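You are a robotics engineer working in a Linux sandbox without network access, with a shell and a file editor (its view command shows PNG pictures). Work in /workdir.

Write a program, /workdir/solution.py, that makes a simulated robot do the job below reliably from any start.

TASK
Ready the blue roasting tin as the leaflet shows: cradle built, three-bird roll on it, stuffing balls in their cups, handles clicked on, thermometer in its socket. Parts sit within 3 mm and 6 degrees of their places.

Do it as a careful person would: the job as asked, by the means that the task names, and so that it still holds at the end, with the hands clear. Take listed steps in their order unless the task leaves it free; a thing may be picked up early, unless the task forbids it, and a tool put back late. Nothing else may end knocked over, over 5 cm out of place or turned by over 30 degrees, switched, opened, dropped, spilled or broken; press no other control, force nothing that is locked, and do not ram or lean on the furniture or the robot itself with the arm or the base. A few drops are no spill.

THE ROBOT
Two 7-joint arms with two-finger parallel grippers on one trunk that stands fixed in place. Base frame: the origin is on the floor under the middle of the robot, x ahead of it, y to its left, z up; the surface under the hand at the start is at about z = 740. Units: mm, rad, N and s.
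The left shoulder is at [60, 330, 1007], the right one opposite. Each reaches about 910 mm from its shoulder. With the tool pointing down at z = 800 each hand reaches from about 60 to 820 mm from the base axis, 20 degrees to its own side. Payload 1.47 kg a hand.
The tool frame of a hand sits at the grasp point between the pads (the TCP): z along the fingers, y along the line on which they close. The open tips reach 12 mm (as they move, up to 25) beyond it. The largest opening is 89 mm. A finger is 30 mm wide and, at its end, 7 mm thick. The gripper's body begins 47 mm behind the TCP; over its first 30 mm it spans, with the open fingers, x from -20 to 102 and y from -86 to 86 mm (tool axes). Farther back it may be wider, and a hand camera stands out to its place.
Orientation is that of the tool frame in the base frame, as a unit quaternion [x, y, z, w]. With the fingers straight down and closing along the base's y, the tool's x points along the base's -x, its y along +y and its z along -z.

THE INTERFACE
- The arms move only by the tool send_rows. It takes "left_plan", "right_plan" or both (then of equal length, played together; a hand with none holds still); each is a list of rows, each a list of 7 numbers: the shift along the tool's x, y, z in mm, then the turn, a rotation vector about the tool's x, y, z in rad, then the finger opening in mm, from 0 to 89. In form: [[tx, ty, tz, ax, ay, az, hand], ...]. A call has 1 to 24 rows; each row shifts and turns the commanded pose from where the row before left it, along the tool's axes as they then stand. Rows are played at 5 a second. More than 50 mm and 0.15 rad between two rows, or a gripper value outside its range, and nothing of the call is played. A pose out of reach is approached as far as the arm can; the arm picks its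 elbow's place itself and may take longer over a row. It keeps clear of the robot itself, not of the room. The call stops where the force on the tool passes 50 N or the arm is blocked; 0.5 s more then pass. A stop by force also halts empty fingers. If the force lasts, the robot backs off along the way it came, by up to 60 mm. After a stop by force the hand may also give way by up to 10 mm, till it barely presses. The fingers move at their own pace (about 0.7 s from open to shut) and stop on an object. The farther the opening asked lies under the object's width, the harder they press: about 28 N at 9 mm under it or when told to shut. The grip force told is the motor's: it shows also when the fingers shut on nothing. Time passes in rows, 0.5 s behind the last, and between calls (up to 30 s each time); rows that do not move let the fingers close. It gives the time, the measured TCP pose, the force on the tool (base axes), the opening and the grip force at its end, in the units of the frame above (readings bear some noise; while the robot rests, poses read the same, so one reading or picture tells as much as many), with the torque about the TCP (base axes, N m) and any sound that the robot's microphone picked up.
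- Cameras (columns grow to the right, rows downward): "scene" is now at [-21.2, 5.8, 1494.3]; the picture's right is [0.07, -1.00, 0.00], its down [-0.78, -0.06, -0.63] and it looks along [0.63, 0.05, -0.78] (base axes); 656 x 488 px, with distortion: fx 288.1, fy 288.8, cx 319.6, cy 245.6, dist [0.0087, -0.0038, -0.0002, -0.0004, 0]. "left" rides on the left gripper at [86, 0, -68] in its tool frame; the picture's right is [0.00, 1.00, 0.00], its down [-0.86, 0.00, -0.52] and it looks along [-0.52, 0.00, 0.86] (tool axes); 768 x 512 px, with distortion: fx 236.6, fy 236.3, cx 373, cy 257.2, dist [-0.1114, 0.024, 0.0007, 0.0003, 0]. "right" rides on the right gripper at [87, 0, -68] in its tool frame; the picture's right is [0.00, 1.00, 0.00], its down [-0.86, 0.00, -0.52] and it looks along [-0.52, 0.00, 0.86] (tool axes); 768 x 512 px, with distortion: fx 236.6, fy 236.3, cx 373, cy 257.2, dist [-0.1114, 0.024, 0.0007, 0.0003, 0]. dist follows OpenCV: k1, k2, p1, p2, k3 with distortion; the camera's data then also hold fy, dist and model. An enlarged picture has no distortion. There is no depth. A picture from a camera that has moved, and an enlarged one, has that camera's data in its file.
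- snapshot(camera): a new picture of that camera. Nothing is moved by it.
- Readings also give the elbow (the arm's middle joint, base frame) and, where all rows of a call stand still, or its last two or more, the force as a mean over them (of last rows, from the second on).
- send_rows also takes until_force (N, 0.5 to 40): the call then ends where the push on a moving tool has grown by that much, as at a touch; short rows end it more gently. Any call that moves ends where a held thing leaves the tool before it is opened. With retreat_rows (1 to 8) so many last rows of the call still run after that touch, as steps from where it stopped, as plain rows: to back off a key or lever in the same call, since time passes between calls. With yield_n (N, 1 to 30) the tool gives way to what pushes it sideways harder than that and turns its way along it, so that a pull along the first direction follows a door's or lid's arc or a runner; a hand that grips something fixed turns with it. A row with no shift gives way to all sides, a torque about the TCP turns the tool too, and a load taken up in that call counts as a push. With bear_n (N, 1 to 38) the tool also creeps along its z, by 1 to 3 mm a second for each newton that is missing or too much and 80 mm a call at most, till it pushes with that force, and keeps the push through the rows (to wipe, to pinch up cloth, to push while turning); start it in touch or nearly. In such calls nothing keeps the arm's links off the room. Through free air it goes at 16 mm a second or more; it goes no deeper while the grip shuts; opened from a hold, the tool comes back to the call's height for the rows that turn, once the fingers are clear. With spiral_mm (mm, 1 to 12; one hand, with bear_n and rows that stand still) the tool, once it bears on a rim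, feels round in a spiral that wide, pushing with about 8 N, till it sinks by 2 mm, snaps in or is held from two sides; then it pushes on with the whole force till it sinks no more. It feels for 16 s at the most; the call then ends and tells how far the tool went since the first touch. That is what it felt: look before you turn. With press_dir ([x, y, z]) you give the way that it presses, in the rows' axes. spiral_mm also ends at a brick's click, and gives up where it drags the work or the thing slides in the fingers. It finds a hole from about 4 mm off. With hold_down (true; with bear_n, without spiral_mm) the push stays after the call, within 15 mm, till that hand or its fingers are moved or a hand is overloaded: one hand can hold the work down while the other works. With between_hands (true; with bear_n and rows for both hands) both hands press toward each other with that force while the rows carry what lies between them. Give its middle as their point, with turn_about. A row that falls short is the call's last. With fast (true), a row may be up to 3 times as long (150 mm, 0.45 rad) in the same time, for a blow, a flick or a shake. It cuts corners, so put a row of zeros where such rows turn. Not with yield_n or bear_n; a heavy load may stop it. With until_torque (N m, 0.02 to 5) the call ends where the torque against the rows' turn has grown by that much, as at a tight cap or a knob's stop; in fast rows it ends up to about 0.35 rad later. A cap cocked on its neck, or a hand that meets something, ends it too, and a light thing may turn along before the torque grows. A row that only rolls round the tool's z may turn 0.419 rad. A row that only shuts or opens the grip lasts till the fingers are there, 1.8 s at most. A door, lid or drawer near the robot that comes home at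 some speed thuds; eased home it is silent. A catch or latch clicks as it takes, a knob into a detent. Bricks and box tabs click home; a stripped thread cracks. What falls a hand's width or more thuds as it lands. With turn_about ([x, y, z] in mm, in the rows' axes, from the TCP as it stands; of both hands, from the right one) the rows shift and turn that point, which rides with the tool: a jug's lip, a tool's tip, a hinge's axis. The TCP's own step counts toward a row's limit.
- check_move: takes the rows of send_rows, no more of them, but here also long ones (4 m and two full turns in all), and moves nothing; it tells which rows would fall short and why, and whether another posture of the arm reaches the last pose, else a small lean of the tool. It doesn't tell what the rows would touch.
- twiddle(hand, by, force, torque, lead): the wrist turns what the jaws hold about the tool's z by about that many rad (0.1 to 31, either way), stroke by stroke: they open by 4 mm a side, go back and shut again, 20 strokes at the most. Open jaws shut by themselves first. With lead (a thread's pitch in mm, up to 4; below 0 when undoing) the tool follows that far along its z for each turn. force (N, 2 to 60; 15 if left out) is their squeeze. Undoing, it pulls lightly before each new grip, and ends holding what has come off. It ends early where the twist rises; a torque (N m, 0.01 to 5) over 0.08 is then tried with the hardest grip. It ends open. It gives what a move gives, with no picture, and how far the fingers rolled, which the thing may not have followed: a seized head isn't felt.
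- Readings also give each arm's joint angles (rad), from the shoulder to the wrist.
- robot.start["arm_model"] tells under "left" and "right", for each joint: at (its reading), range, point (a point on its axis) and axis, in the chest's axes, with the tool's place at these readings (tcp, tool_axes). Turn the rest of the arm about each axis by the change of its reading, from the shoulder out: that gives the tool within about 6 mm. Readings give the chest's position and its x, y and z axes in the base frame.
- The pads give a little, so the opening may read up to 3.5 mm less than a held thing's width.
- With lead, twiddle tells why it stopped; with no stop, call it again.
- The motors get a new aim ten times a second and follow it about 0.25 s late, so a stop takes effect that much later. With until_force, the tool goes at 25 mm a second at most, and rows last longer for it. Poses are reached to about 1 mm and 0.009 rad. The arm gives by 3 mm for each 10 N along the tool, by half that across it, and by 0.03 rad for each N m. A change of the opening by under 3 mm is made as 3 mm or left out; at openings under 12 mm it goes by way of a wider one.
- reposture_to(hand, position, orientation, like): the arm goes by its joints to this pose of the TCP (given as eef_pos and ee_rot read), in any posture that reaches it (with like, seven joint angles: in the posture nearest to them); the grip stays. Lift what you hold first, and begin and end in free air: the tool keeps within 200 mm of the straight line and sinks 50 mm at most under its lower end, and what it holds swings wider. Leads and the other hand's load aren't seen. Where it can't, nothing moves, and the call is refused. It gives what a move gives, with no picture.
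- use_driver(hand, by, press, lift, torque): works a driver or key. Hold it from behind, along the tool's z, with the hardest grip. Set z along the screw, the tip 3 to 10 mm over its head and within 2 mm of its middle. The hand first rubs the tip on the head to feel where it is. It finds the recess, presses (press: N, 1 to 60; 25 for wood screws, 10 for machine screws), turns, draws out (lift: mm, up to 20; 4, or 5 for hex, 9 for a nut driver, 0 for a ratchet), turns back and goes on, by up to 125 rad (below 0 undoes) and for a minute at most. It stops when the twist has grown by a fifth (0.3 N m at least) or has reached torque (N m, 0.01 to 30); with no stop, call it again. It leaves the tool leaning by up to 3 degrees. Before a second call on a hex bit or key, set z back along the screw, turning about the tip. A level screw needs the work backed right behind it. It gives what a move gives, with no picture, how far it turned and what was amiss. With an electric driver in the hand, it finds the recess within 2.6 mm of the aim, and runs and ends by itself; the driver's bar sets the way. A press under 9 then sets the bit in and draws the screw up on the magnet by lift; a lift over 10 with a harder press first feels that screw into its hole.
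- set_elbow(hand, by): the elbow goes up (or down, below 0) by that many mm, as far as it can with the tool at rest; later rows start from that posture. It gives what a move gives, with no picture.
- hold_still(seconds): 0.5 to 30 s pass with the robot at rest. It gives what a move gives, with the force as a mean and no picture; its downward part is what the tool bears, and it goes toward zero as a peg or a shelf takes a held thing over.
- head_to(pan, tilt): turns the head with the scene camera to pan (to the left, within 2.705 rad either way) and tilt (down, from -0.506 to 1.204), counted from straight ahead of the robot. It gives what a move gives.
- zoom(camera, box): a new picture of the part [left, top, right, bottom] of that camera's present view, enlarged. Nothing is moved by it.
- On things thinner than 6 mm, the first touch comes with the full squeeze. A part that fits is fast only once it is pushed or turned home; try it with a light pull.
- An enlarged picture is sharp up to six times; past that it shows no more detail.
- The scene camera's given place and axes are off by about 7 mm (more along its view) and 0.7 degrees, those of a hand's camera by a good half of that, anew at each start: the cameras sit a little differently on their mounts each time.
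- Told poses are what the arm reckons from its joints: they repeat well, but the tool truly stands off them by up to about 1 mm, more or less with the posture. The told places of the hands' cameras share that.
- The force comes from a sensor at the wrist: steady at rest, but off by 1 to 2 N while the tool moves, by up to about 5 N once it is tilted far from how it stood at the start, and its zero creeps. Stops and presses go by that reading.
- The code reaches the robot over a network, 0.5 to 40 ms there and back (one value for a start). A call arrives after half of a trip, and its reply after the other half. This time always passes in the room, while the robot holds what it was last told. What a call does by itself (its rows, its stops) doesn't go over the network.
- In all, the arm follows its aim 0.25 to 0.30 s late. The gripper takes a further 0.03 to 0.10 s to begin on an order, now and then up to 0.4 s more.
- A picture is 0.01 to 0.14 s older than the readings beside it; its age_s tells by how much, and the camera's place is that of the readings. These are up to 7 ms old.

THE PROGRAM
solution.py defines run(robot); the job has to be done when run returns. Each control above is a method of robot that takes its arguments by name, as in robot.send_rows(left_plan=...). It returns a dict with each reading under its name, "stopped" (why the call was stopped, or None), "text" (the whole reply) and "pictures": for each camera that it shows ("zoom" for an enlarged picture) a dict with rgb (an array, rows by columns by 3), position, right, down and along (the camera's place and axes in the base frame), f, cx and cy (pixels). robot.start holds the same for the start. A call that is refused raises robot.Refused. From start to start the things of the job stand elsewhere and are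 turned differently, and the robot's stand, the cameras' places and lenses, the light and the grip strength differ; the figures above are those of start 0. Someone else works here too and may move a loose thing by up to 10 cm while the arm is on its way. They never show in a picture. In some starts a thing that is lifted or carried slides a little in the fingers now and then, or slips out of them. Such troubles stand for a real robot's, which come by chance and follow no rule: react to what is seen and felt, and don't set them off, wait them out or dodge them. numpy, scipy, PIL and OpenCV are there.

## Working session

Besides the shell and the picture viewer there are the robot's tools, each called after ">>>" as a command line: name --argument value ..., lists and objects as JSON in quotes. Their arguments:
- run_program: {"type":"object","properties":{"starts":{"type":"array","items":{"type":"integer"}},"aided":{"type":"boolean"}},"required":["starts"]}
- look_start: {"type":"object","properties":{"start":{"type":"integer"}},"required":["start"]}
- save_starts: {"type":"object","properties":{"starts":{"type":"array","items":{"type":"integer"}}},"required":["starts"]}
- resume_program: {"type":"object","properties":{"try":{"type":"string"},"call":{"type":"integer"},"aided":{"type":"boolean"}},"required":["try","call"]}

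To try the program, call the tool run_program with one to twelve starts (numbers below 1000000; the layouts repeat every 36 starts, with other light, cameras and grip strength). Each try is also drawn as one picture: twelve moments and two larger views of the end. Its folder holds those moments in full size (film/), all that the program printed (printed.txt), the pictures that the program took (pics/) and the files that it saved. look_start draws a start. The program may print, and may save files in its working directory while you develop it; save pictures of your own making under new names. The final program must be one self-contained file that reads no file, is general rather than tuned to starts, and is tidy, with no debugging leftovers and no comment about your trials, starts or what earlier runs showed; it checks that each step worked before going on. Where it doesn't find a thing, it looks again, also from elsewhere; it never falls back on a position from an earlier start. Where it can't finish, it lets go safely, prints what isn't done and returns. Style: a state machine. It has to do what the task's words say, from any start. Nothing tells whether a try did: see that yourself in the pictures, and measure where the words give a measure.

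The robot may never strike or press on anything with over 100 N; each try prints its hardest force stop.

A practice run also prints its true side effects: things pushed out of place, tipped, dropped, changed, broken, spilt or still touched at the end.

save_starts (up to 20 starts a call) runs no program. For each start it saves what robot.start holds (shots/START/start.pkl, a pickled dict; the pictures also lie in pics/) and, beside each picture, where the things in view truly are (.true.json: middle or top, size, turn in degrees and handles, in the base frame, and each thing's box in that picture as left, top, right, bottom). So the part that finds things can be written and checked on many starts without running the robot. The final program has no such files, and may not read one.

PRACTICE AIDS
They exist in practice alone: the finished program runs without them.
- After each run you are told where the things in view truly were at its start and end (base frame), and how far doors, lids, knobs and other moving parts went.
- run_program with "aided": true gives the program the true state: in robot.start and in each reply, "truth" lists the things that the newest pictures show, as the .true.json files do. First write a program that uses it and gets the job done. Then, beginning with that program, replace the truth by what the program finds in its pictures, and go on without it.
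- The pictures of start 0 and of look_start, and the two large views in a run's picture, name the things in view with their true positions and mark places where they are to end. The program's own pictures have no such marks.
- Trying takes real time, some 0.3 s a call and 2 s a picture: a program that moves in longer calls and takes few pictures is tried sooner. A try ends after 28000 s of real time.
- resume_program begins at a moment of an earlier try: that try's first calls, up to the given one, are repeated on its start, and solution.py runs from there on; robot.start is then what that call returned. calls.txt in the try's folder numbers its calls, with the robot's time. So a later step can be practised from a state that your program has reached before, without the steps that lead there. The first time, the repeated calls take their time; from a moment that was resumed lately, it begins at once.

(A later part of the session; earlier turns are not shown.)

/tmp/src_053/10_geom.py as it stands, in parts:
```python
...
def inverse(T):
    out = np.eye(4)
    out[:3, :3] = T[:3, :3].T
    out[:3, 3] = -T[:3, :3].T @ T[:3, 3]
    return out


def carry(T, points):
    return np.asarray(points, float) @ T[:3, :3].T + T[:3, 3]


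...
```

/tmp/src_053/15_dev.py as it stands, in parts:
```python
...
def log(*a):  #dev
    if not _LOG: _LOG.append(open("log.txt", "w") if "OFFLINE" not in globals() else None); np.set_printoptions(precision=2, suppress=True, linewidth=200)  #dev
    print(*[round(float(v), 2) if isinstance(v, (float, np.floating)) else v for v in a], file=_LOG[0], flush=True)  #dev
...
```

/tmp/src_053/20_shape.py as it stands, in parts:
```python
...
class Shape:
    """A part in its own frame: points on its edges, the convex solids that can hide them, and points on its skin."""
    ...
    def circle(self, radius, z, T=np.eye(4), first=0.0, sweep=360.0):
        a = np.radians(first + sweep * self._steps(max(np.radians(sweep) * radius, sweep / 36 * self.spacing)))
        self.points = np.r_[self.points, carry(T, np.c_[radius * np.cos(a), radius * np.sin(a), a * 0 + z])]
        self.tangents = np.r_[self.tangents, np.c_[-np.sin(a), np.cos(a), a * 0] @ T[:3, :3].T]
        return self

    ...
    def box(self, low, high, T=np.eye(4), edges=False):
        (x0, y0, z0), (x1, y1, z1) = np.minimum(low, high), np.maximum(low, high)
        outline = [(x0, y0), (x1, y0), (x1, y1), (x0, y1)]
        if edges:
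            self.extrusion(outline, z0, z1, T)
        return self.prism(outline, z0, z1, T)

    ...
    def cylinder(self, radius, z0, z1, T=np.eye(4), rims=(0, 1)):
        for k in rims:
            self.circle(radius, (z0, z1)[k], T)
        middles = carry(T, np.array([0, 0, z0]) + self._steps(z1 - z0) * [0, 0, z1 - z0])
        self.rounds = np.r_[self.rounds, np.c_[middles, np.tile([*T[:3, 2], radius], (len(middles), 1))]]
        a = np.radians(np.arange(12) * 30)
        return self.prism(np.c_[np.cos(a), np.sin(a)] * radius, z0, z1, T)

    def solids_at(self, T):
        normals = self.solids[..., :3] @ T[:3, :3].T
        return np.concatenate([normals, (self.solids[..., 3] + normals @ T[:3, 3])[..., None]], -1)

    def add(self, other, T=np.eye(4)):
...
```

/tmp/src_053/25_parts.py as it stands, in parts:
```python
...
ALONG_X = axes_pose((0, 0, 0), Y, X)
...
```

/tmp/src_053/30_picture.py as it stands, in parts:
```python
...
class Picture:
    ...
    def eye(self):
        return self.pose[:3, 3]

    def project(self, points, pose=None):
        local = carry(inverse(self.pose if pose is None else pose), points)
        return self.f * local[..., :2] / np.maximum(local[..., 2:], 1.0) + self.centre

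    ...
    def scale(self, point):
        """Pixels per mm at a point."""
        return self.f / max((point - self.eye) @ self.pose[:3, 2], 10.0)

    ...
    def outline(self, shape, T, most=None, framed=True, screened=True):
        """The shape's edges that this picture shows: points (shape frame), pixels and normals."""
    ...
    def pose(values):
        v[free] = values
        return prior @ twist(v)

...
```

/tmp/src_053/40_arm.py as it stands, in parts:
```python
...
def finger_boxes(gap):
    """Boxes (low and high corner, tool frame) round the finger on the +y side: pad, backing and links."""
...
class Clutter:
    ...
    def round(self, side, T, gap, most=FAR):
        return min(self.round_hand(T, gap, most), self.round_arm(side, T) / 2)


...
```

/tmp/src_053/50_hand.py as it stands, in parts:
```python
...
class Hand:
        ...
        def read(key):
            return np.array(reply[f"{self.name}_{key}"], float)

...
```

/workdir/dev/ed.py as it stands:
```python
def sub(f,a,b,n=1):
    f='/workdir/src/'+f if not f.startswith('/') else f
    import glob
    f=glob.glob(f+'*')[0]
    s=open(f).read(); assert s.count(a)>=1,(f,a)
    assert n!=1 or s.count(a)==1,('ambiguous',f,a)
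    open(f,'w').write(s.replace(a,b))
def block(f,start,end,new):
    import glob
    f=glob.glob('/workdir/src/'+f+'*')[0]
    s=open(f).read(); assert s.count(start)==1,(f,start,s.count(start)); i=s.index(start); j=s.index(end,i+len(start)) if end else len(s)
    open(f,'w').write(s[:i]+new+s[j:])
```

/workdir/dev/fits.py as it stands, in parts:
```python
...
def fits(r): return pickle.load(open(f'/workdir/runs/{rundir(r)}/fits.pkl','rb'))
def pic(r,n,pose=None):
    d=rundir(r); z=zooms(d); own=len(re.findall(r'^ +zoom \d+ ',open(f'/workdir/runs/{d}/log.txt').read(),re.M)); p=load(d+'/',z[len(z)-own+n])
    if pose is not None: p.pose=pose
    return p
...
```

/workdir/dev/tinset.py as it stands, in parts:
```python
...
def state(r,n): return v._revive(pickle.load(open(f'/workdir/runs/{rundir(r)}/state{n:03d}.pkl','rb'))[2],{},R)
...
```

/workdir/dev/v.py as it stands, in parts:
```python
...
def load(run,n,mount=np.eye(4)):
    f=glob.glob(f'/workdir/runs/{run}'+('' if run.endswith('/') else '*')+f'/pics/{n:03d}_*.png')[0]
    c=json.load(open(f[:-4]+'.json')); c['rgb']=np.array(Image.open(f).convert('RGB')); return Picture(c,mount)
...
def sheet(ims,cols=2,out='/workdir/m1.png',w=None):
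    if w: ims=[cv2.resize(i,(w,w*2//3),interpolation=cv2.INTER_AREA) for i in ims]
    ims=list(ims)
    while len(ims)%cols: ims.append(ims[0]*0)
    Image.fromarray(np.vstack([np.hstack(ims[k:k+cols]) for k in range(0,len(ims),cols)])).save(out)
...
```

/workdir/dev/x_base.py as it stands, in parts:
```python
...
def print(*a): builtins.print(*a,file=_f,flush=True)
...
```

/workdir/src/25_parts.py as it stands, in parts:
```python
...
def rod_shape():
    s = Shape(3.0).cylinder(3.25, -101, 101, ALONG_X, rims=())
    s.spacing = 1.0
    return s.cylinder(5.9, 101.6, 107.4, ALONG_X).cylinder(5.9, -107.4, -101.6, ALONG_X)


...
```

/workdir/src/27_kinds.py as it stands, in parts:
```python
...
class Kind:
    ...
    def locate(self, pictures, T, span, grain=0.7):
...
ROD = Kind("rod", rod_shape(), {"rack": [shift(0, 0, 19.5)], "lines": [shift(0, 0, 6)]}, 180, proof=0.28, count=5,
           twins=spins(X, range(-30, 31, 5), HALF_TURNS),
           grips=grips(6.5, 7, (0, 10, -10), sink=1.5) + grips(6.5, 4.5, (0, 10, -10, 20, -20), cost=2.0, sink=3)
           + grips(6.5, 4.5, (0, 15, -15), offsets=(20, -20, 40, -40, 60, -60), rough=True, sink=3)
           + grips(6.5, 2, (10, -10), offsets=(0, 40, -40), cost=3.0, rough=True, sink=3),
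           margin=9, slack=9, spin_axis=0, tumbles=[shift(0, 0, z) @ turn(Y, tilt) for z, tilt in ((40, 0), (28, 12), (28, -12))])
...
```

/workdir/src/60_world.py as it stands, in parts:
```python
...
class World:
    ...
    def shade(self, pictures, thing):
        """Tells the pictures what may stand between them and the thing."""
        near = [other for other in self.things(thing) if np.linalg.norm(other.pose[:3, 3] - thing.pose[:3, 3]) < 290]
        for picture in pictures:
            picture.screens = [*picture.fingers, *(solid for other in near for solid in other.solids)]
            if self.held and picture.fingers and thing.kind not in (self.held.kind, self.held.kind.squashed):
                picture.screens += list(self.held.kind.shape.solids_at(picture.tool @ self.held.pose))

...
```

```bash
cd /workdir && cat dev/v.py | head -50; awk '/== CHECK/{c=1} /== CHOOSE/{c=0} c' runs/053_start18/log.txt | grep -B8 "placed rod" | grep zoom; python3 - <<'E'
import sys; sys.path.insert(0,'/workdir/dev')
from fits import *
for r in ('053_start18','053_start25','053_start23','053_start24'):
    for name,nums,poses,T,proof in fits(r):
        if name=='rod' and len(nums)==2 and T[2,3]>765 and T[2,3]<790 and abs(T[2,0])<1e-6: print(r,nums,T[:3,3].round(1),[(P[:3,3]-T[:3,3]).round() for P in poses])
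E
```

```text
import sys,glob,json,pickle,time
OFFLINE=1
sys.path.insert(0,'/workdir/dev')
for _f in sorted(glob.glob('/workdir/src/[0-8]*.py')): exec(compile(open(_f).read(),_f,'exec'))
from PIL import Image
np.set_printoptions(precision=2,suppress=True,linewidth=170)
def load(run,n,mount=np.eye(4)):
    f=glob.glob(f'/workdir/runs/{run}'+('' if run.endswith('/') else '*')+f'/pics/{n:03d}_*.png')[0]
    c=json.load(open(f[:-4]+'.json')); c['rgb']=np.array(Image.open(f).convert('RGB')); return Picture(c,mount)
def draw(p,items,s=1,gamma=1.0):
    im=cv2.resize(p.rgb,None,fx=s,fy=s,interpolation=cv2.INTER_CUBIC)
    if gamma!=1: im=(255*(im/255.)**gamma).astype(np.uint8)
    cols=[(255,255,0),(0,255,0),(255,0,255),(0,255,255)]
    for k,(sh,T) in enumerate(items):
        _,px,n=p.outline(sh,T)
        for (u,v),(a,b) in zip((px+0.5)*s-0.5,n):
            cv2.line(im,(int((u-1.2*b)*16),int((v+1.2*a)*16)),(int((u+1.2*b)*16),int((v-1.2*a)*16)),cols[k%4],1,cv2.LINE_AA,4)
    return im
def sheet(ims,cols=2,out='/workdir/m1.png',w=None):
    if w: ims=[cv2.resize(i,(w,w*2//3),interpolation=cv2.INTER_AREA) for i in ims]
    ims=list(ims)
    while len(ims)%cols: ims.append(ims[0]*0)
    Image.fromarray(np.vstack([np.hstack(ims[k:k+cols]) for k in range(0,len(ims),cols)])).save(out)
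def tri(obs):
    A=np.zeros((3,3));b=np.zeros(3); L=[(p.eye,p.rays(uv)) for p,uv in obs]
    for o,d in L:
        M=np.eye(3)-np.outer(d,d);A+=M;b+=M@o
    p=np.linalg.solve(A,b)
    return p,np.array([np.linalg.norm(np.cross(p-o,d)) for o,d in L])
def top(p,c,half,z,s=3):
    xs=np.arange(-half[0],half[0],1/s); ys=np.arange(half[1],-half[1],-1/s)
    G=np.stack([*np.meshgrid(xs,ys),np.full((len(ys),len(xs)),z)],-1)
    im=cv2.remap(p.rgb,p.project(carry(c,G)).astype(np.float32),None,cv2.INTER_CUBIC)
    for x in range(-int(half[0]//10)*10,int(half[0]),10):
        for y in range(-int(half[1]//10)*10,int(half[1]),10):
            cv2.circle(im,(int(round((x+half[0])*s)),int(round((half[1]-y)*s))),1 if (x%50 or y%50) else 3,(255,255,0),-1)
    return im
def zooms(d): return sorted(int(f.split('/')[-1][:3]) for f in glob.glob(f'/workdir/runs/{d}/pics/*_zoom.png'))
def overhead(k,run='008'):
    d=f'{run}_start{k}'
    return from_above([load(d+'/',n) for n in zooms(d)[:6]],(150,-560),(1000,700))
S8=[0,1,3,4,5,6,7,8,9,10]
    zoom 49 [86, 0, 666, 386]
    zoom 50 [12, 0, 588, 383]
    zoom 58 [150, 0, 726, 383]
    zoom 59 [59, 0, 636, 384]
    zoom 67 [8, 0, 596, 392]
    zoom 68 [0, 0, 584, 389]
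    zoom 76 [180, 0, 736, 371]
    zoom 77 [93, 0, 649, 371]
    zoom 85 [12, 0, 570, 372]
    zoom 86 [0, 0, 558, 372]
053_start18 [49, 50] [566.2 208.7 769.4] [array([  0., -89., 157.]), array([-44., -89., 157.])]
053_start18 [58, 59] [587.  209.  779.9] [array([-15., -89., 156.]), array([-59., -89., 152.])]
053_start18 [67, 68] [544.2 208.9 779.9] [array([ 28., -88., 155.]), array([-16., -88., 162.])]
053_start18 [76, 77] [607.7 208.5 786. ] [array([ -0., -88., 156.]), array([-45., -88., 156.])]
053_start18 [85, 86] [523.9 208.9 786. ] [array([  0., -90., 156.]), array([-45., -89., 156.])]
053_start18 [87, 88] [565.  211.  769.4] [array([113.,  32., 216.]), array([108., -89., 216.])]
053_start18 [87, 88] [586.2 210.7 779.9] [array([ 91.,  32., 205.]), array([ 86., -89., 205.])]
053_start18 [87, 88] [543.5 209.7 779.9] [array([134.,  33., 205.]), array([129., -88., 205.])]
053_start18 [87, 88] [607.1 208.9 786. ] [array([ 70.,  34., 199.]), array([ 66., -87., 199.])]
053_start18 [87, 88] [522.8 210.6 786. ] [array([155.,  32., 199.]), array([150., -89., 199.])]
053_start25 [58, 59] [666.7  59.6 769.4] [array([ -5., -85., 156.]), array([-50., -85., 157.])]
053_start25 [67, 68] [686.2  59.8 779.9] [array([-18., -85., 156.]), array([-63., -84., 151.])]
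053_start25 [76, 77] [644.6  58.3 779.9] [array([  9., -86., 155.]), array([-36., -85., 160.])]
053_start25 [85, 86] [706.9  59.6 786. ] [array([ -3., -86., 155.]), array([-48., -86., 156.])]
053_start25 [94, 95] [622.7  60.8 786. ] [array([ -3., -86., 153.]), array([-49., -86., 154.])]
053_start25 [96, 97] [664.9  59.4 769.4] [array([102.,   9., 217.]), array([ 48., -80., 236.])]
053_start25 [96, 97] [686.   59.8 779.9] [array([ 81.,   9., 206.]), array([ 27., -81., 225.])]
053_start25 [96, 97] [645.   58.8 779.9] [array([122.,  10., 206.]), array([ 68., -79., 225.])]
053_start25 [96, 97] [706.5  59.4 786. ] [array([ 61.,   9., 200.]), array([  6., -80., 219.])]
053_start25 [96, 97] [622.5  61.  786. ] [array([145.,   8., 200.]), array([ 90., -82., 219.])]
053_start23 [49, 50] [413.9 123.5 769.4] [array([ 80.,  13., 160.]), array([ 86., -32., 159.])]
053_start23 [58, 59] [415.6 103.  779.9] [array([ 80.,  13., 160.]), array([ 86., -31., 160.])]
053_start23 [67, 68] [408.4 144.  779.9] [array([ 82.,  -1., 160.]), array([ 88., -45., 156.])]
053_start23 [76, 77] [419.1  82.1 786. ] [array([ 81.,  13., 160.]), array([ 86., -32., 159.])]
053_start23 [85, 86] [407.7 164.7 786. ] [array([ 81.,  12., 160.]), array([ 87., -32., 160.])]
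053_start23 [87, 88] [413.9 123.7 769.4] [array([ 38., -68., 219.]), array([145., -39., 219.])]
053_start23 [87, 88] [415.6 102.8 779.9] [array([ 36., -47., 209.]), array([143., -18., 208.])]
053_start23 [87, 88] [407.1 165.1 786. ] [array([  44., -109.,  203.]), array([151., -80., 202.])]
053_start23 [87, 88] [418.9  82.  786. ] [array([ 32., -26., 203.]), array([140.,   3., 202.])]
053_start24 [89, 90] [616.1 160.2 769.4] [array([ -7., -82., 160.]), array([-53., -81., 159.])]
053_start24 [98, 99] [637.4 159.2 779.9] [array([-21., -84., 155.]), array([-66., -84., 150.])]
053_start24 [107, 108] [594.6 159.9 779.9] [array([ 21., -85., 154.]), array([-24., -84., 162.])]
053_start24 [116, 117] [657.4 158.8 786. ] [array([  6.,  86., 156.]), array([ 52.,  86., 155.])]
053_start24 [125, 126] [574.  160.5 786. ] [array([ -7., -85., 154.]), array([-52., -85., 155.])]
053_start24 [127, 128] [615.5 160.  769.4] [array([105.,  21., 217.]), array([ 98., -96., 217.])]
053_start24 [127, 128] [636.9 159.5 779.9] [array([ 84.,  22., 206.]), array([ 77., -96., 206.])]
053_start24 [127, 128] [594.1 160.2 779.9] [array([126.,  21., 206.]), array([120., -97., 206.])]
053_start24 [127, 128] [657.6 157.5 786. ] [array([ 63.,  24., 200.]), array([ 56., -94., 200.])]
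053_start24 [127, 128] [573.3 160.7 786. ] [array([147.,  21., 200.]), array([140., -97., 200.])]
```

```bash
cd /workdir && cat > dev/knob.py <<'E'
import sys; sys.path.insert(0,'/workdir/dev')
from fits import *
r='053_start18'; F=[f for f in fits(r) if f[0]=='rod']
def crop(p,T,x,over,half=13,S=300):
    c=p.project(carry(T,(x,0,0))); k=S/2/(half*p.scale(carry(T,(x,0,0))))
    M=np.array([[k,0,S/2-k*c[0]],[0,k,S/2-k*c[1]]]); im=cv2.warpAffine(p.rgb,M,(S,S),flags=cv2.INTER_CUBIC)
    im=(255*(im/255.)**0.7).astype(np.uint8)
    if over:
        p.screens=[]; _,px,n=p.outline(ROD.shape,T)
        for u,v_ in px@M[:,:2].T+M[:,2]: cv2.circle(im,(int(u),int(v_)),1,(255,255,0),-1)
    return im
ims=[]
for over in (0,1):
  for want in ([49,50],[87,88]):
    name,nums,poses,T,proof=[f for f in F if f[1]==want][0]
    p=pic(r,nums[0],poses[0])
    for x in (104,-104): ims.append(crop(p,T,x,over))
sheet(ims,4)
E
python3 dev/knob.py
```

```text
(no output)
```

View /workdir/m1.png

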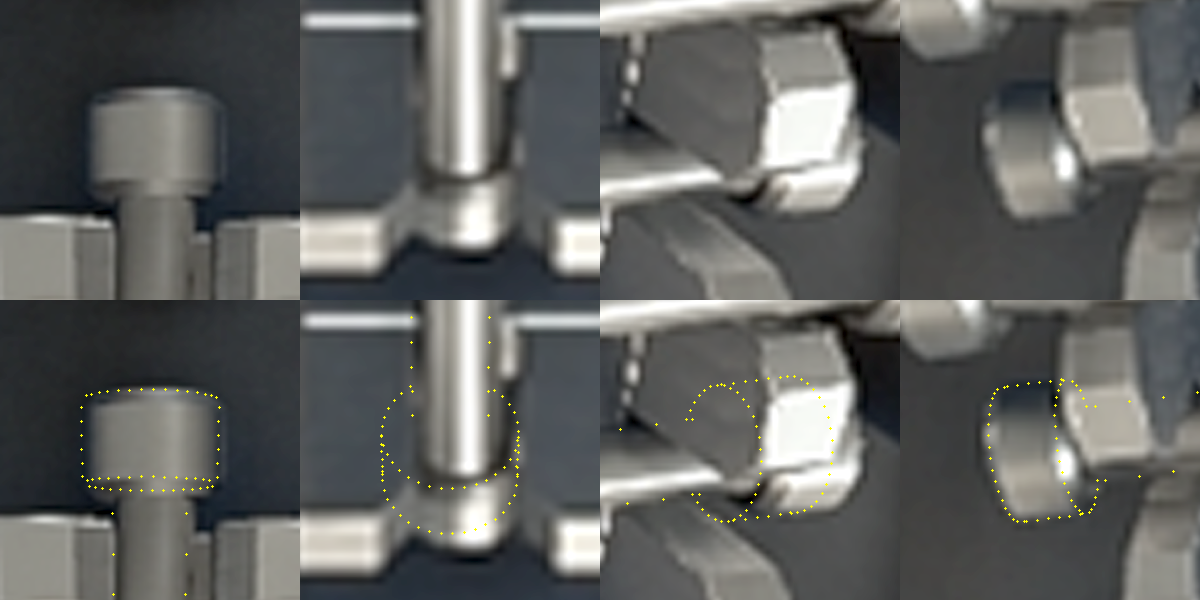

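```bash
cd /workdir && python3 - <<'E'
import json,glob
seen={}
for f in glob.glob('shots/*/pics/*.true.json'):
    for t in json.load(open(f))['things']:
        seen.setdefault(t['name'],set()).add(tuple(t.get('size',())))
for k,v in seen.items(): print(k,list(v)[:4])
E
sed -n '/def rack_shape/,$p' src/25_parts.py; sed -n 1,128p src/20_shape.py
```

```text
blue roasting tin [(300.0, 220.0, 36.0)]
cradle frame [(6.0, 116.0, 87.0)]
cradle rod [(217.0, 12.0, 12.0)]
three-bird roll [(155.0, 58.0, 58.0)]
stuffing ball [(32.0, 30.0, 31.0)]
def rack_shape(half, rail, height):
    """A plate with two rails along y."""
    s = Shape(4.0).box((-half[0], -half[1], 0), (*half, 7.5), edges=True)
    for k in (1, -1):
        s.box((k * rail[0], -half[1], 7), (k * rail[1], half[1], height))
    return s


def leaflet_shape():
    """Origin in the middle of the lower edge; the board leans back toward +x."""
    board = Shape(5.0, 12.0).box((0, -210, 0), (1, 210, 305), turn(Y, 17.5), edges=True)
    return board.line([(0, -200, 9), (0, 200, 9)], turn(Y, 17.5))


def fingers_shape():
    """The edges of the fully open fingers that the hand's own camera sees, in the tool frame."""
    s = Shape(1.0)
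    for ends, k in itertools.product((((15, 46.7, 10.3), (15, 50.6, 10.3)), ((12, 44.7, 10.8), (-12, 44.7, 10.8)),
                                      ((15, 52, 11), (15, 52, -1)), ((15, 44.3, 8), (15, 44.3, -24)),
                                      ((9, 57.35, 0), (9, 57.55, -22))), (1, -1)):
        s.line(np.multiply(ends, (1, k, 1)))
    return s


def room_shape():
    """Origin on the table's near left corner; its skin is the side wall with the window sill, and the back wall."""
    s = Shape(6.0).line([(0, -900, 0), (0, 0, 0), (807, 0, 0), (807, -200, 0)])
    s.skin = (Shape(mesh=16.0).prism([(-400, 0), (807, 0), (807, 0.1)], 0, 640).box((-400, -68, 225), (365, 0, 255))
              .prism([(807, 0), (807, -1000), (807.1, 0)], 0, 400)).skin
    return s


# ---------------------------------------------------------------- shapes

class Shape:
    """A part in its own frame: points on its edges, the convex solids that can hide them, and points on its skin."""

    PLANES = 14

    def __init__(self, spacing=3.0, mesh=5.0):
        self.spacing, self.mesh = spacing, mesh
        self.skin = np.zeros((0, 3))
        self.points = np.zeros((0, 3))
        self.tangents = np.zeros((0, 3))
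        self.rounds = np.zeros((0, 7))
        self.solids = np.zeros((0, self.PLANES, 4))

    def _steps(self, length):
        n = max(1, int(round(length / self.spacing + 0.013)))
        return (np.arange(n)[:, None] + 0.5) / n

    def line(self, corners, T=np.eye(4), closed=False):
        corners = carry(T, corners)
        ends = np.roll(corners, -1, axis=0)
        for a, b in list(zip(corners, ends))[:None if closed else -1]:
            points = a + self._steps(np.linalg.norm(b - a)) * (b - a)
            self.points = np.r_[self.points, points]
            self.tangents = np.r_[self.tangents, np.tile(unit(b - a), (len(points), 1))]
        return self

    def circle(self, radius, z, T=np.eye(4), first=0.0, sweep=360.0):
        a = np.radians(first + sweep * self._steps(max(np.radians(sweep) * radius, sweep / 36 * self.spacing)))
        self.points = np.r_[self.points, carry(T, np.c_[radius * np.cos(a), radius * np.sin(a), a * 0 + z])]
        self.tangents = np.r_[self.tangents, np.c_[-np.sin(a), np.cos(a), a * 0] @ T[:3, :3].T]
        return self

    def prism(self, outline, z0, z1, T=np.eye(4)):
        """A solid over a convex, anticlockwise outline."""
        outline = np.asarray(outline, float)
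        self._cover(outline, z0, z1, T)
        side = unit(np.roll(outline, -1, axis=0) - outline)
        normals = np.r_[np.c_[side[:, 1], -side[:, 0], side[:, 0] * 0], [Z, -Z]]
        offsets = np.r_[(normals[:-2, :2] * outline).sum(1), z1, -z0]
        normals = normals @ T[:3, :3].T
        planes = np.c_[normals, offsets + normals @ T[:3, 3]]
        self.solids = np.r_[self.solids, planes[np.arange(self.PLANES) % len(planes)][None]]
        return self

    def _cover(self, outline, z0, z1, T):
        def spread(a, b):
            return np.linspace(a, b, int(np.linalg.norm(np.subtract(b, a)) / self.mesh) + 2)

        rim = np.concatenate([spread(a, b)[:-1] for a, b in zip(outline, np.roll(outline, -1, axis=0))])
        grid = np.stack(np.meshgrid(*map(spread, outline.min(0), outline.max(0))), -1)[1:-1, 1:-1].reshape(-1, 2)
        inner = grid[[cv2.pointPolygonTest(outline.astype(np.float32), tuple(p), False) > 0 for p in grid]]
        layers = [(rim, z) for z in spread(z0, z1)] + [(inner, z0), (inner, z1)]
        self.skin = np.concatenate([self.skin] + [carry(T, np.c_[xy, np.full(len(xy), z)]) for xy, z in layers])

    def box(self, low, high, T=np.eye(4), edges=False):
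        (x0, y0, z0), (x1, y1, z1) = np.minimum(low, high), np.maximum(low, high)
        outline = [(x0, y0), (x1, y0), (x1, y1), (x0, y1)]
        if edges:
            self.extrusion(outline, z0, z1, T)
        return self.prism(outline, z0, z1, T)

    def extrusion(self, outline, z0, z1, T=np.eye(4)):
        for z in (z0, z1):
            self.line([(x, y, z) for x, y in outline], T, closed=True)
        for x, y in outline:
            self.line([(x, y, z0), (x, y, z1)], T)
        return self

    def cylinder(self, radius, z0, z1, T=np.eye(4), rims=(0, 1)):
        for k in rims:
            self.circle(radius, (z0, z1)[k], T)
        middles = carry(T, np.array([0, 0, z0]) + self._steps(z1 - z0) * [0, 0, z1 - z0])
        self.rounds = np.r_[self.rounds, np.c_[middles, np.tile([*T[:3, 2], radius], (len(middles), 1))]]
        a = np.radians(np.arange(12) * 30)
        return self.prism(np.c_[np.cos(a), np.sin(a)] * radius, z0, z1, T)

    def solids_at(self, T):
        normals = self.solids[..., :3] @ T[:3, :3].T
        return np.concatenate([normals, (self.solids[..., 3] + normals @ T[:3, 3])[..., None]], -1)

    def add(self, other, T=np.eye(4)):
        self.skin = np.r_[self.skin, carry(T, other.skin)]
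        self.points = np.r_[self.points, carry(T, other.points)]
        self.tangents = np.r_[self.tangents, other.tangents @ T[:3, :3].T]
        r = other.rounds
        self.rounds = np.r_[self.rounds, np.c_[carry(T, r[:, :3]), r[:, 3:6] @ T[:3, :3].T, r[:, 6]]]
        self.solids = np.r_[self.solids, other.solids_at(T)]
        return self

    def edges(self, eye):
        """Edge points and tangents, with the outlines of the round parts as seen from eye."""
        middles, axes, radii = self.rounds[:, :3], self.rounds[:, 3:6], self.rounds[:, 6:]
        sight = eye - middles
        sight -= axes * (sight * axes).sum(1, keepdims=True)
        sine = np.minimum(radii / np.maximum(np.linalg.norm(sight, axis=1, keepdims=True), 1e-6), 1)
        near = middles + radii * sine * unit(sight)
        side = radii * np.sqrt(1 - sine ** 2) * np.cross(axes, unit(sight))
        return np.r_[self.points, near + side, near - side], np.r_[self.tangents, axes, axes]


class Sphere(Shape):
    def __init__(self, radius):
        super().__init__()
        self.radius = radius
        for z in (0.3, 0.65, 0.95):
            self.cylinder(radius * np.sqrt(1.05 - z * z), -z * radius, z * radius, rims=())
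        self.skin = unit(self.skin) * radius

    def edges(self, eye):
        sine = self.radius / np.linalg.norm(eye)
        rim = Shape(2.0).circle(self.radius * np.sqrt(1 - sine ** 2), self.radius * sine,
                                axes_pose((0, 0, 0), np.cross(eye, (0.1, 1, 0)), eye))
        return rim.points, rim.tangents


def hidden(points, eye, solids, margin=-0.2):
    """Which points lie behind (or in) one of the solids, grown by margin."""
    out = np.zeros(len(points), bool)
    for planes in solids:
        room = planes[:, 3] + margin - points @ planes[:, :3].T
        rate = (eye - points) @ planes[:, :3].T
        t = room / np.where(np.abs(rate) < 1e-9, 1e-9, rate)
        out |= np.where(rate < -1e-9, t, 0).max(1).clip(0) < np.where(rate >= -1e-9, t, 1).min(1).clip(None, 1)
    return out
```

```bash
cd /workdir && cat > dev/knob2.py <<'E'
import sys; sys.path.insert(0,'/workdir/dev')
from tinset import *
TR={18:{566:1,587:1,543:1,607:1,523:1},19:{665:2,687:1,643:1,707:2,622:1},20:{566:1,587:1,543:1,607:3,524:2},22:{566:2,587:1,543:1,607:0,523:1},24:{616:1,637:0,594:1,658:-1,574:2},25:{665:1,687:1,643:0,706:1,622:2},26:{616:0,637:1,593:1,657:1,574:1}}
cases=[]
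for s,tr in TR.items():
    r=f'053_start{s}'; L=open(f'/workdir/runs/{r}/log.txt').read().split('\n'); F=fits(r); z=[];st=''
    for i,l in enumerate(L):
        if l.startswith('== '): st=l[3:]; z=[]
        m=re.match(r' +([lr]) t .* gap ([\d.]+)',l)
        if m: side,gap=m.group(1),float(m.group(2))
        m=re.match(r' +zoom (\d+)',l)
        if m: z.append(int(m[1]))
        if l.startswith('placed rod') and (st=='CHECK' or not L[i-3].startswith('placed')):
            cp=int(next(x for x in L[i:] if x.startswith('checkpoint')).split()[1]); job=state(r,cp); w=job.world
            fs=[f for f in F if f[0]=='rod' and f[1]==z][::2]
            h=[h for h in job.hands if h.name[0]==side][0]
            for f in fs:
                ps=[]
                for n,P in zip(f[1],f[2]):
                    p=pic(r,n,P); p.tool=P@inverse(h.camera.mount)@inverse(h.camera_on_tool)
                    fingers=Shape(mesh=100.0)
                    for (low,high),k in itertools.product(finger_boxes(gap),(1,-1)): fingers.box(low*[1,k,1],high*[1,k,1])
                    p.fingers=list(fingers.solids_at(p.tool)); ps.append(p)
                c=[t for t in w.placed if t.kind is ROD and abs(t.pose[0,3]-f[3][0,3])<5]
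                if not c: continue
                w.shade(ps,c[0]); true=tr[min(tr,key=lambda x:abs(x-f[3][0,3]))]
                if st=='CHECK' or len([q for q in cases if q[0]==s and q[1]!='CHECK'])<2: cases.append((s,st,ps,c[0].pose,true,np.sign(ps[0].eye[1]-c[0].pose[1,3])))
print(len(cases))
def model(a,b,rad,e=None):
    s=Shape(3.0).cylinder(3.25,-a+0.6,a-0.6,ALONG_X,rims=()); s.spacing=1.0
    for k in (1,-1):
        lo,hi=sorted((k*a,k*b))
        if e is None: s.cylinder(rad,lo,hi,ALONG_X)
        else: s.cylinder(rad,lo+e,hi-e,ALONG_X,rims=()).circle(rad-e/2,lo+e/2,ALONG_X).circle(rad-e/2,hi-e/2,ALONG_X)
    return s
for args in eval(sys.argv[1]):
    sh=model(*args); out={'CHECK':[],'INSPECT':[]}
    for s,st,ps,T,true,cam in cases:
        S,pr=locate(ps,sh,T,[6,6,0,0,0,3]); out[st].append(((S[1,3]-T[1,3]-true)*(-cam if st=='CHECK' else 1),pr))
    print(args,*[f'{k} bias {np.mean(v,0)[0]:.2f} sd {np.std(v,0)[0]:.2f} proof {np.mean(v,0)[1]:.3f} |' for k,v in out.items()],flush=True)
E
time python3 dev/knob2.py "[(101.6,107.4,5.9),(101,108,5.9),(100.5,108.5,5.9),(101.5,108.5,5.9),(100.8,108.2,5.7),(100.5,108.5,6,0.6),(101,108.5,6,0.6),(101.5,108.5,6,0.6)]"
```

```text
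35
numpy/_core/fromnumeric.py:3860: RuntimeWarning: Mean of empty slice.
  return _methods._mean(a, axis=axis, dtype=dtype,
numpy/_core/_methods.py:144: RuntimeWarning: invalid value encountered in scalar divide
  ret = ret.dtype.type(ret / rcount)
Traceback (most recent call last):
  File "/workdir/dev/knob2.py", line 40, in <module>
    print(args,*[f'{k} bias {np.mean(v,0)[0]:.2f} sd {np.std(v,0)[0]:.2f} proof {np.mean(v,0)[1]:.3f} |' for k,v in out.items()],flush=True)
                             ~~~~~~~~~~~~^^^
IndexError: invalid index to scalar variable.

real	0m10.799s
user	0m10.013s
sys	0m0.865s
```

```bash
cd /workdir && sed -i "s/and (st=='CHECK' or not L\[i-3\].startswith('placed'))/and (st=='CHECK' or L[i-3].startswith('placed frame') or L[i-3].startswith('  fit tin'))/; s/if st=='CHECK' or len(\[q for q in cases if q\[0\]==s and q\[1\]!='CHECK'\])<2: cases/cases/" dev/knob2.py && time python3 dev/knob2.py "[(101.6,107.4,5.9),(101,108,5.9),(100.5,108.5,5.9),(101.5,108.5,5.9),(100.8,108.2,5.7),(100.5,108.5,6,0.6),(101,108.5,6,0.6),(101.5,108.5,6,0.6)]"
```

```text
70
(101.6, 107.4, 5.9) CHECK bias -1.06 sd 0.37 proof 0.737 | INSPECT bias -0.59 sd 0.80 proof 0.606 |
(101, 108, 5.9) CHECK bias -0.67 sd 0.45 proof 0.719 | INSPECT bias -0.51 sd 0.40 proof 0.643 |
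(100.5, 108.5, 5.9) CHECK bias -0.64 sd 0.93 proof 0.700 | INSPECT bias -0.34 sd 0.32 proof 0.651 |
(101.5, 108.5, 5.9) CHECK bias -0.26 sd 0.53 proof 0.715 | INSPECT bias -0.35 sd 0.32 proof 0.653 |
(100.8, 108.2, 5.7) CHECK bias -0.59 sd 0.53 proof 0.709 | INSPECT bias -0.46 sd 0.37 proof 0.649 |
(100.5, 108.5, 6, 0.6) CHECK bias -0.77 sd 0.65 proof 0.705 | INSPECT bias -0.50 sd 0.34 proof 0.644 |
(101, 108.5, 6, 0.6) CHECK bias -0.51 sd 0.46 proof 0.716 | INSPECT bias -0.48 sd 0.32 proof 0.646 |
(101.5, 108.5, 6, 0.6) CHECK bias -0.44 sd 0.37 proof 0.729 | INSPECT bias -0.50 sd 0.33 proof 0.639 |
real	2m2.254s
user	1m57.025s
sys	0m5.023s
```

```bash
cd /workdir && (python3 dev/knob2.py "[(102,108.5,6,0.6),(101.5,108.5,6,0.3),(102.5,108.5,6,0.6)]" & python3 dev/knob2.py "[(102,108.5,6,0.3),(102,108.3,5.9),(101.8,108.3,5.8)]"; wait); grep -v "^play\|^    l t\|^    r t\|zoom" runs/053_start20/log.txt | tail -62 | cut -c1-200
```

```text
70
(102, 108.5, 6, 0.3) CHECK bias -0.28 sd 0.32 proof 0.735 | INSPECT bias -0.40 sd 0.34 proof 0.638 |
(102, 108.3, 5.9) CHECK bias -0.30 sd 0.38 proof 0.734 | INSPECT bias -0.42 sd 0.33 proof 0.643 |
(101.8, 108.3, 5.8) CHECK bias -0.31 sd 0.38 proof 0.729 | INSPECT bias -0.42 sd 0.34 proof 0.647 |
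== CHECK
  fit tin (564.9 61.8 740.0 yaw -89.8 z 0.001 0.000 1.000) moved [-0.24  0.14  0.04 -0.07 -0.03  0.03] proof 0.78
  fit handle (564.9 -33.6 826.7 yaw 0.2 z 0.000 0.000 1.000) moved [-0.17 -0.28  0.    0.    0.    0.06] proof 0.75
  fit handle (565.2 -33.9 828.1 yaw 0.0 z -0.016 0.013 1.000) moved [ 0.12 -0.56  1.45 -0.76 -0.89 -0.11] proof 0.75
placed handle [-0.17 -0.28  0.    0.    0.    0.06]
== CHOOSE
checkpoint 94 call 784
SETBACK the handle can't be brought to its place
== RECOVER
checkpoint 95 call 784
== CHOOSE
checkpoint 96 call 784
== SEARCH
searching [361.16 484.67 740.  ] [232, 233]
strays handle [('(359.6 481.4 750.9 yaw 4.0 z 0.041 -0.006 0.999)', 0.79)]
== CHOOSE
checkpoint 97 call 794
SETBACK the handle can't be brought to its place
== RECOVER
checkpoint 98 call 794
== CHOOSE
checkpoint 99 call 794
== SEARCH
searching [359.6  481.37 740.  ] [234, 235]
strays handle [('(359.6 481.6 750.5 yaw 3.8 z 0.035 0.001 0.999)', 0.79), ('(360.4 477.1 758.3 yaw 4.0 z 0.071 -0.997 0.026)', 0.56)]
== CHOOSE
checkpoint 100 call 800
SETBACK the handle can't be brought to its place
== RECOVER
checkpoint 101 call 800
== CHOOSE
checkpoint 102 call 800
== SEARCH
searching [359.64 481.59 740.  ] [236, 237]
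strays handle [('(359.6 481.4 750.5 yaw 3.8 z 0.038 -0.006 0.999)', 0.78)]
== CHOOSE
checkpoint 103 call 806
SETBACK the handle can't be brought to its place
== RECOVER
checkpoint 104 call 806
== CHOOSE
checkpoint 105 call 806
== SEARCH
searching [359.58 481.4  740.  ] [238, 239]
strays handle [('(359.6 481.8 750.0 yaw 3.5 z 0.027 0.006 1.000)', 0.79), ('(360.0 479.1 754.6 yaw 4.1 z 0.075 -0.993 0.090)', 0.57)]
== CHOOSE
checkpoint 106 call 812
SETBACK the handle can't be brought to its place
== RECOVER
checkpoint 107 call 812
== CHOOSE
checkpoint 108 call 812
== SEARCH
searching [359.58 481.79 740.  ] [240, 241]
strays handle [('(359.5 481.6 750.5 yaw 3.7 z 0.033 0.003 0.999)', 0.79)]
== CHOOSE
checkpoint 109 call 818
SETBACK the handle can't be brought to its place
== RECOVER
checkpoint 110 call 818
== FINISH
checkpoint 111 call 818
```

View /workdir/runs/053_start20/film.png

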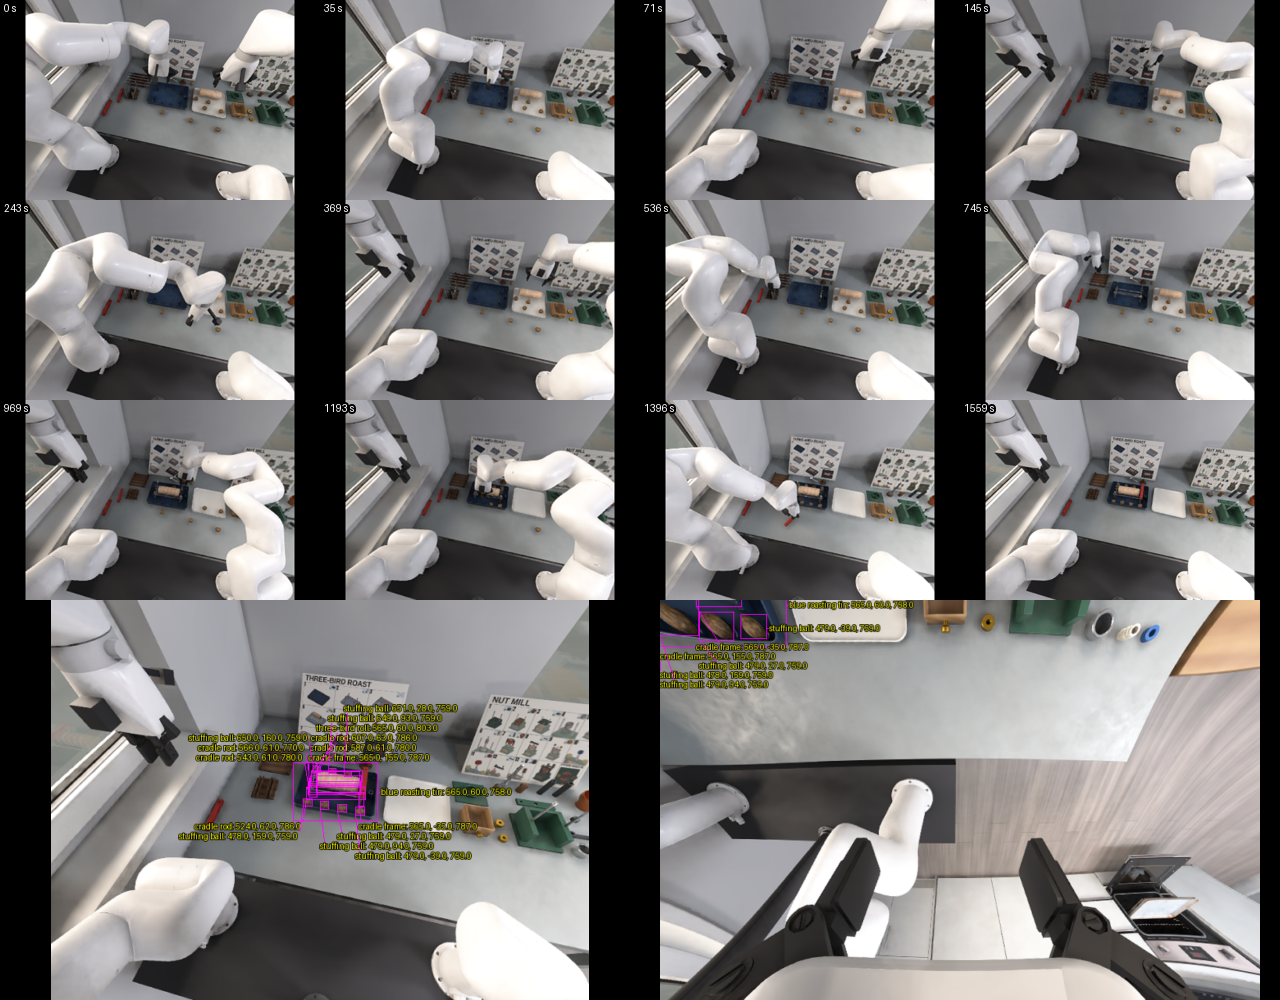

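```bash
cd /workdir && python3 - <<'E'
import sys; sys.path.insert(0,'dev')
from ed import *
sub('25','cylinder(3.25, -101, 101, ALONG_X, rims=())','cylinder(3.25, -101.4, 101.4, ALONG_X, rims=())')
sub('25','s.cylinder(5.9, 101.6, 107.4, ALONG_X).cylinder(5.9, -107.4, -101.6, ALONG_X)','s.cylinder(5.9, 102, 108.3, ALONG_X).cylinder(5.9, -108.3, -102, ALONG_X)')
E
python3 dev/why.py 053_start20 94 handle; grep -n "^move.*handle\|found handle\|^room" runs/053_start20/log.txt | cut -c1-200; python3 dev/fits.py 053_start20 640 2 232 233
```

```text
room (180.5 516.4 740.0 yaw 0.0 z 0.000 0.000 1.000) tin (564.8 61.6 740.0 yaw -89.9 z 0.000 0.000 1.000) stand (734.8 -37.9 740.0 yaw 0.0 z 0.000 0.000 1.000) 12250
(361.2 484.7 747.5 yaw 2.4 z 0.000 0.000 1.000)
0   l ( 361  485 772 y   2 l 0) [0.6 0.  0. ] -23.1 -41.8
1   l ( 357  484 772 y   2 l10) [inf 0.4 0.7] -21.8 -43.9
2   l ( 365  485 772 y   2 l10) [0.1 0.1 0.1] -24.4 -46.3
3   l ( 353  484 771 y   2 l20) [inf inf inf] -21.7 -43.8
4   l ( 370  485 771 y   2 l20) [0.1 0.1 0.1] -25.7 -48.6
5 R l ( 361  489 772 y-178 l10) [1.4 1.4 1.4] -20.4 -46.7
6 R l ( 361  489 772 y   2 l10) [0.3 0.1 0.1] -20.4 -46.7
7 R l ( 369  489 771 y-176 l22) [1.9 1.9 1.9] -25.4 -55.8
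8 R l ( 353  489 771 y   1 l22) [1.2 0.4 0.7] -19.6 -48.0
9 R l ( 353  489 771 y-179 l22) [1.2 0.5 0.8] -19.6 -48.0
10 R l ( 369  489 771 y   4 l22) [0. 0. 0.] -25.4 -55.8
11 R l ( 321  483 772 y-178 l 0) [2.4 1.8 1.8] -21.7 -43.7
12 R l ( 321  483 772 y   2 l 0) [0.6 0.  0. ] -21.7 -43.7
13 R l ( 390  486 785 y   2 l20) [inf inf inf] -21.8 -43.7
14 R l ( 315  483 757 y   2 l20) [inf inf inf] -22.6 -47.8
15 R l ( 407  487 757 y   2 l20) [0.1 0.1 0.1] -25.3 -48.9
16 R l ( 332  483 785 y   2 l20) [0.1 0.1 0.1] -24.4 -44.9
17 R l ( 380  485 791 y   2 l35) [inf inf inf] -22.3 -45.1
18 R l ( 314  483 745 y   2 l35) [inf inf inf] -48.1 -58.1
19 R l ( 408  487 745 y   2 l35) [0.1 0.1 0.1] -48.1 -60.1
20 R l ( 343  484 791 y   2 l35) [0.1 0.1 0.1] -25.1 -49.1
14:room (168.5 499.1 740.0 yaw 0.0 z 0.000 0.000 1.000) 0.71
48:room (180.5 516.4 740.0 yaw 0.0 z 0.000 0.000 1.000) 0.92
78:room (167.7 500.4 740.0 yaw 0.0 z 0.000 0.000 1.000) 0.74
104:  found handle (490.4 434.1 747.5 yaw 7.8 z 0.000 0.000 1.000)
105:  found handle (361.2 484.7 747.5 yaw 2.4 z 0.000 0.000 1.000)
1783:move left handle (486.3 452.8 766.2 yaw 8.0 z -0.081 0.582 -0.809) -> (501.8 423.7 766.2 yaw 8.0 z -0.081 0.582 -0.809) False
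1826:  found handle (486.8 404.2 747.5 yaw 28.4 z 0.000 0.000 1.000)
1829:move left handle (564.8 436.6 767.3 yaw 28.4 z -0.216 0.400 -0.891) -> (482.7 424.5 767.3 yaw 28.4 z -0.216 0.400 -0.891) False
1870:  found handle (481.6 411.2 747.5 yaw 19.7 z 0.000 0.000 1.000)
1873:move left handle (560.5 434.2 771.4 yaw -73.2 z -0.346 0.294 -0.891) -> (482.3 406.2 771.4 yaw -73.2 z -0.346 0.294 -0.891) False
1914:  found handle (407.3 389.4 747.5 yaw 16.6 z 0.000 0.000 1.000)
1917:move left handle (408.5 385.3 772.1 yaw 16.6 z -0.050 0.166 -0.985) -> (337.8 136.2 772.1 yaw -30.0 z 0.087 0.150 -0.985) False
1979:move left handle (339.8 139.7 775.3 yaw -29.9 z 0.003 -0.004 -1.000) -> (564.9 -33.6 857.7 yaw 0.1 z 0.000 -0.000 -1.000) True
```

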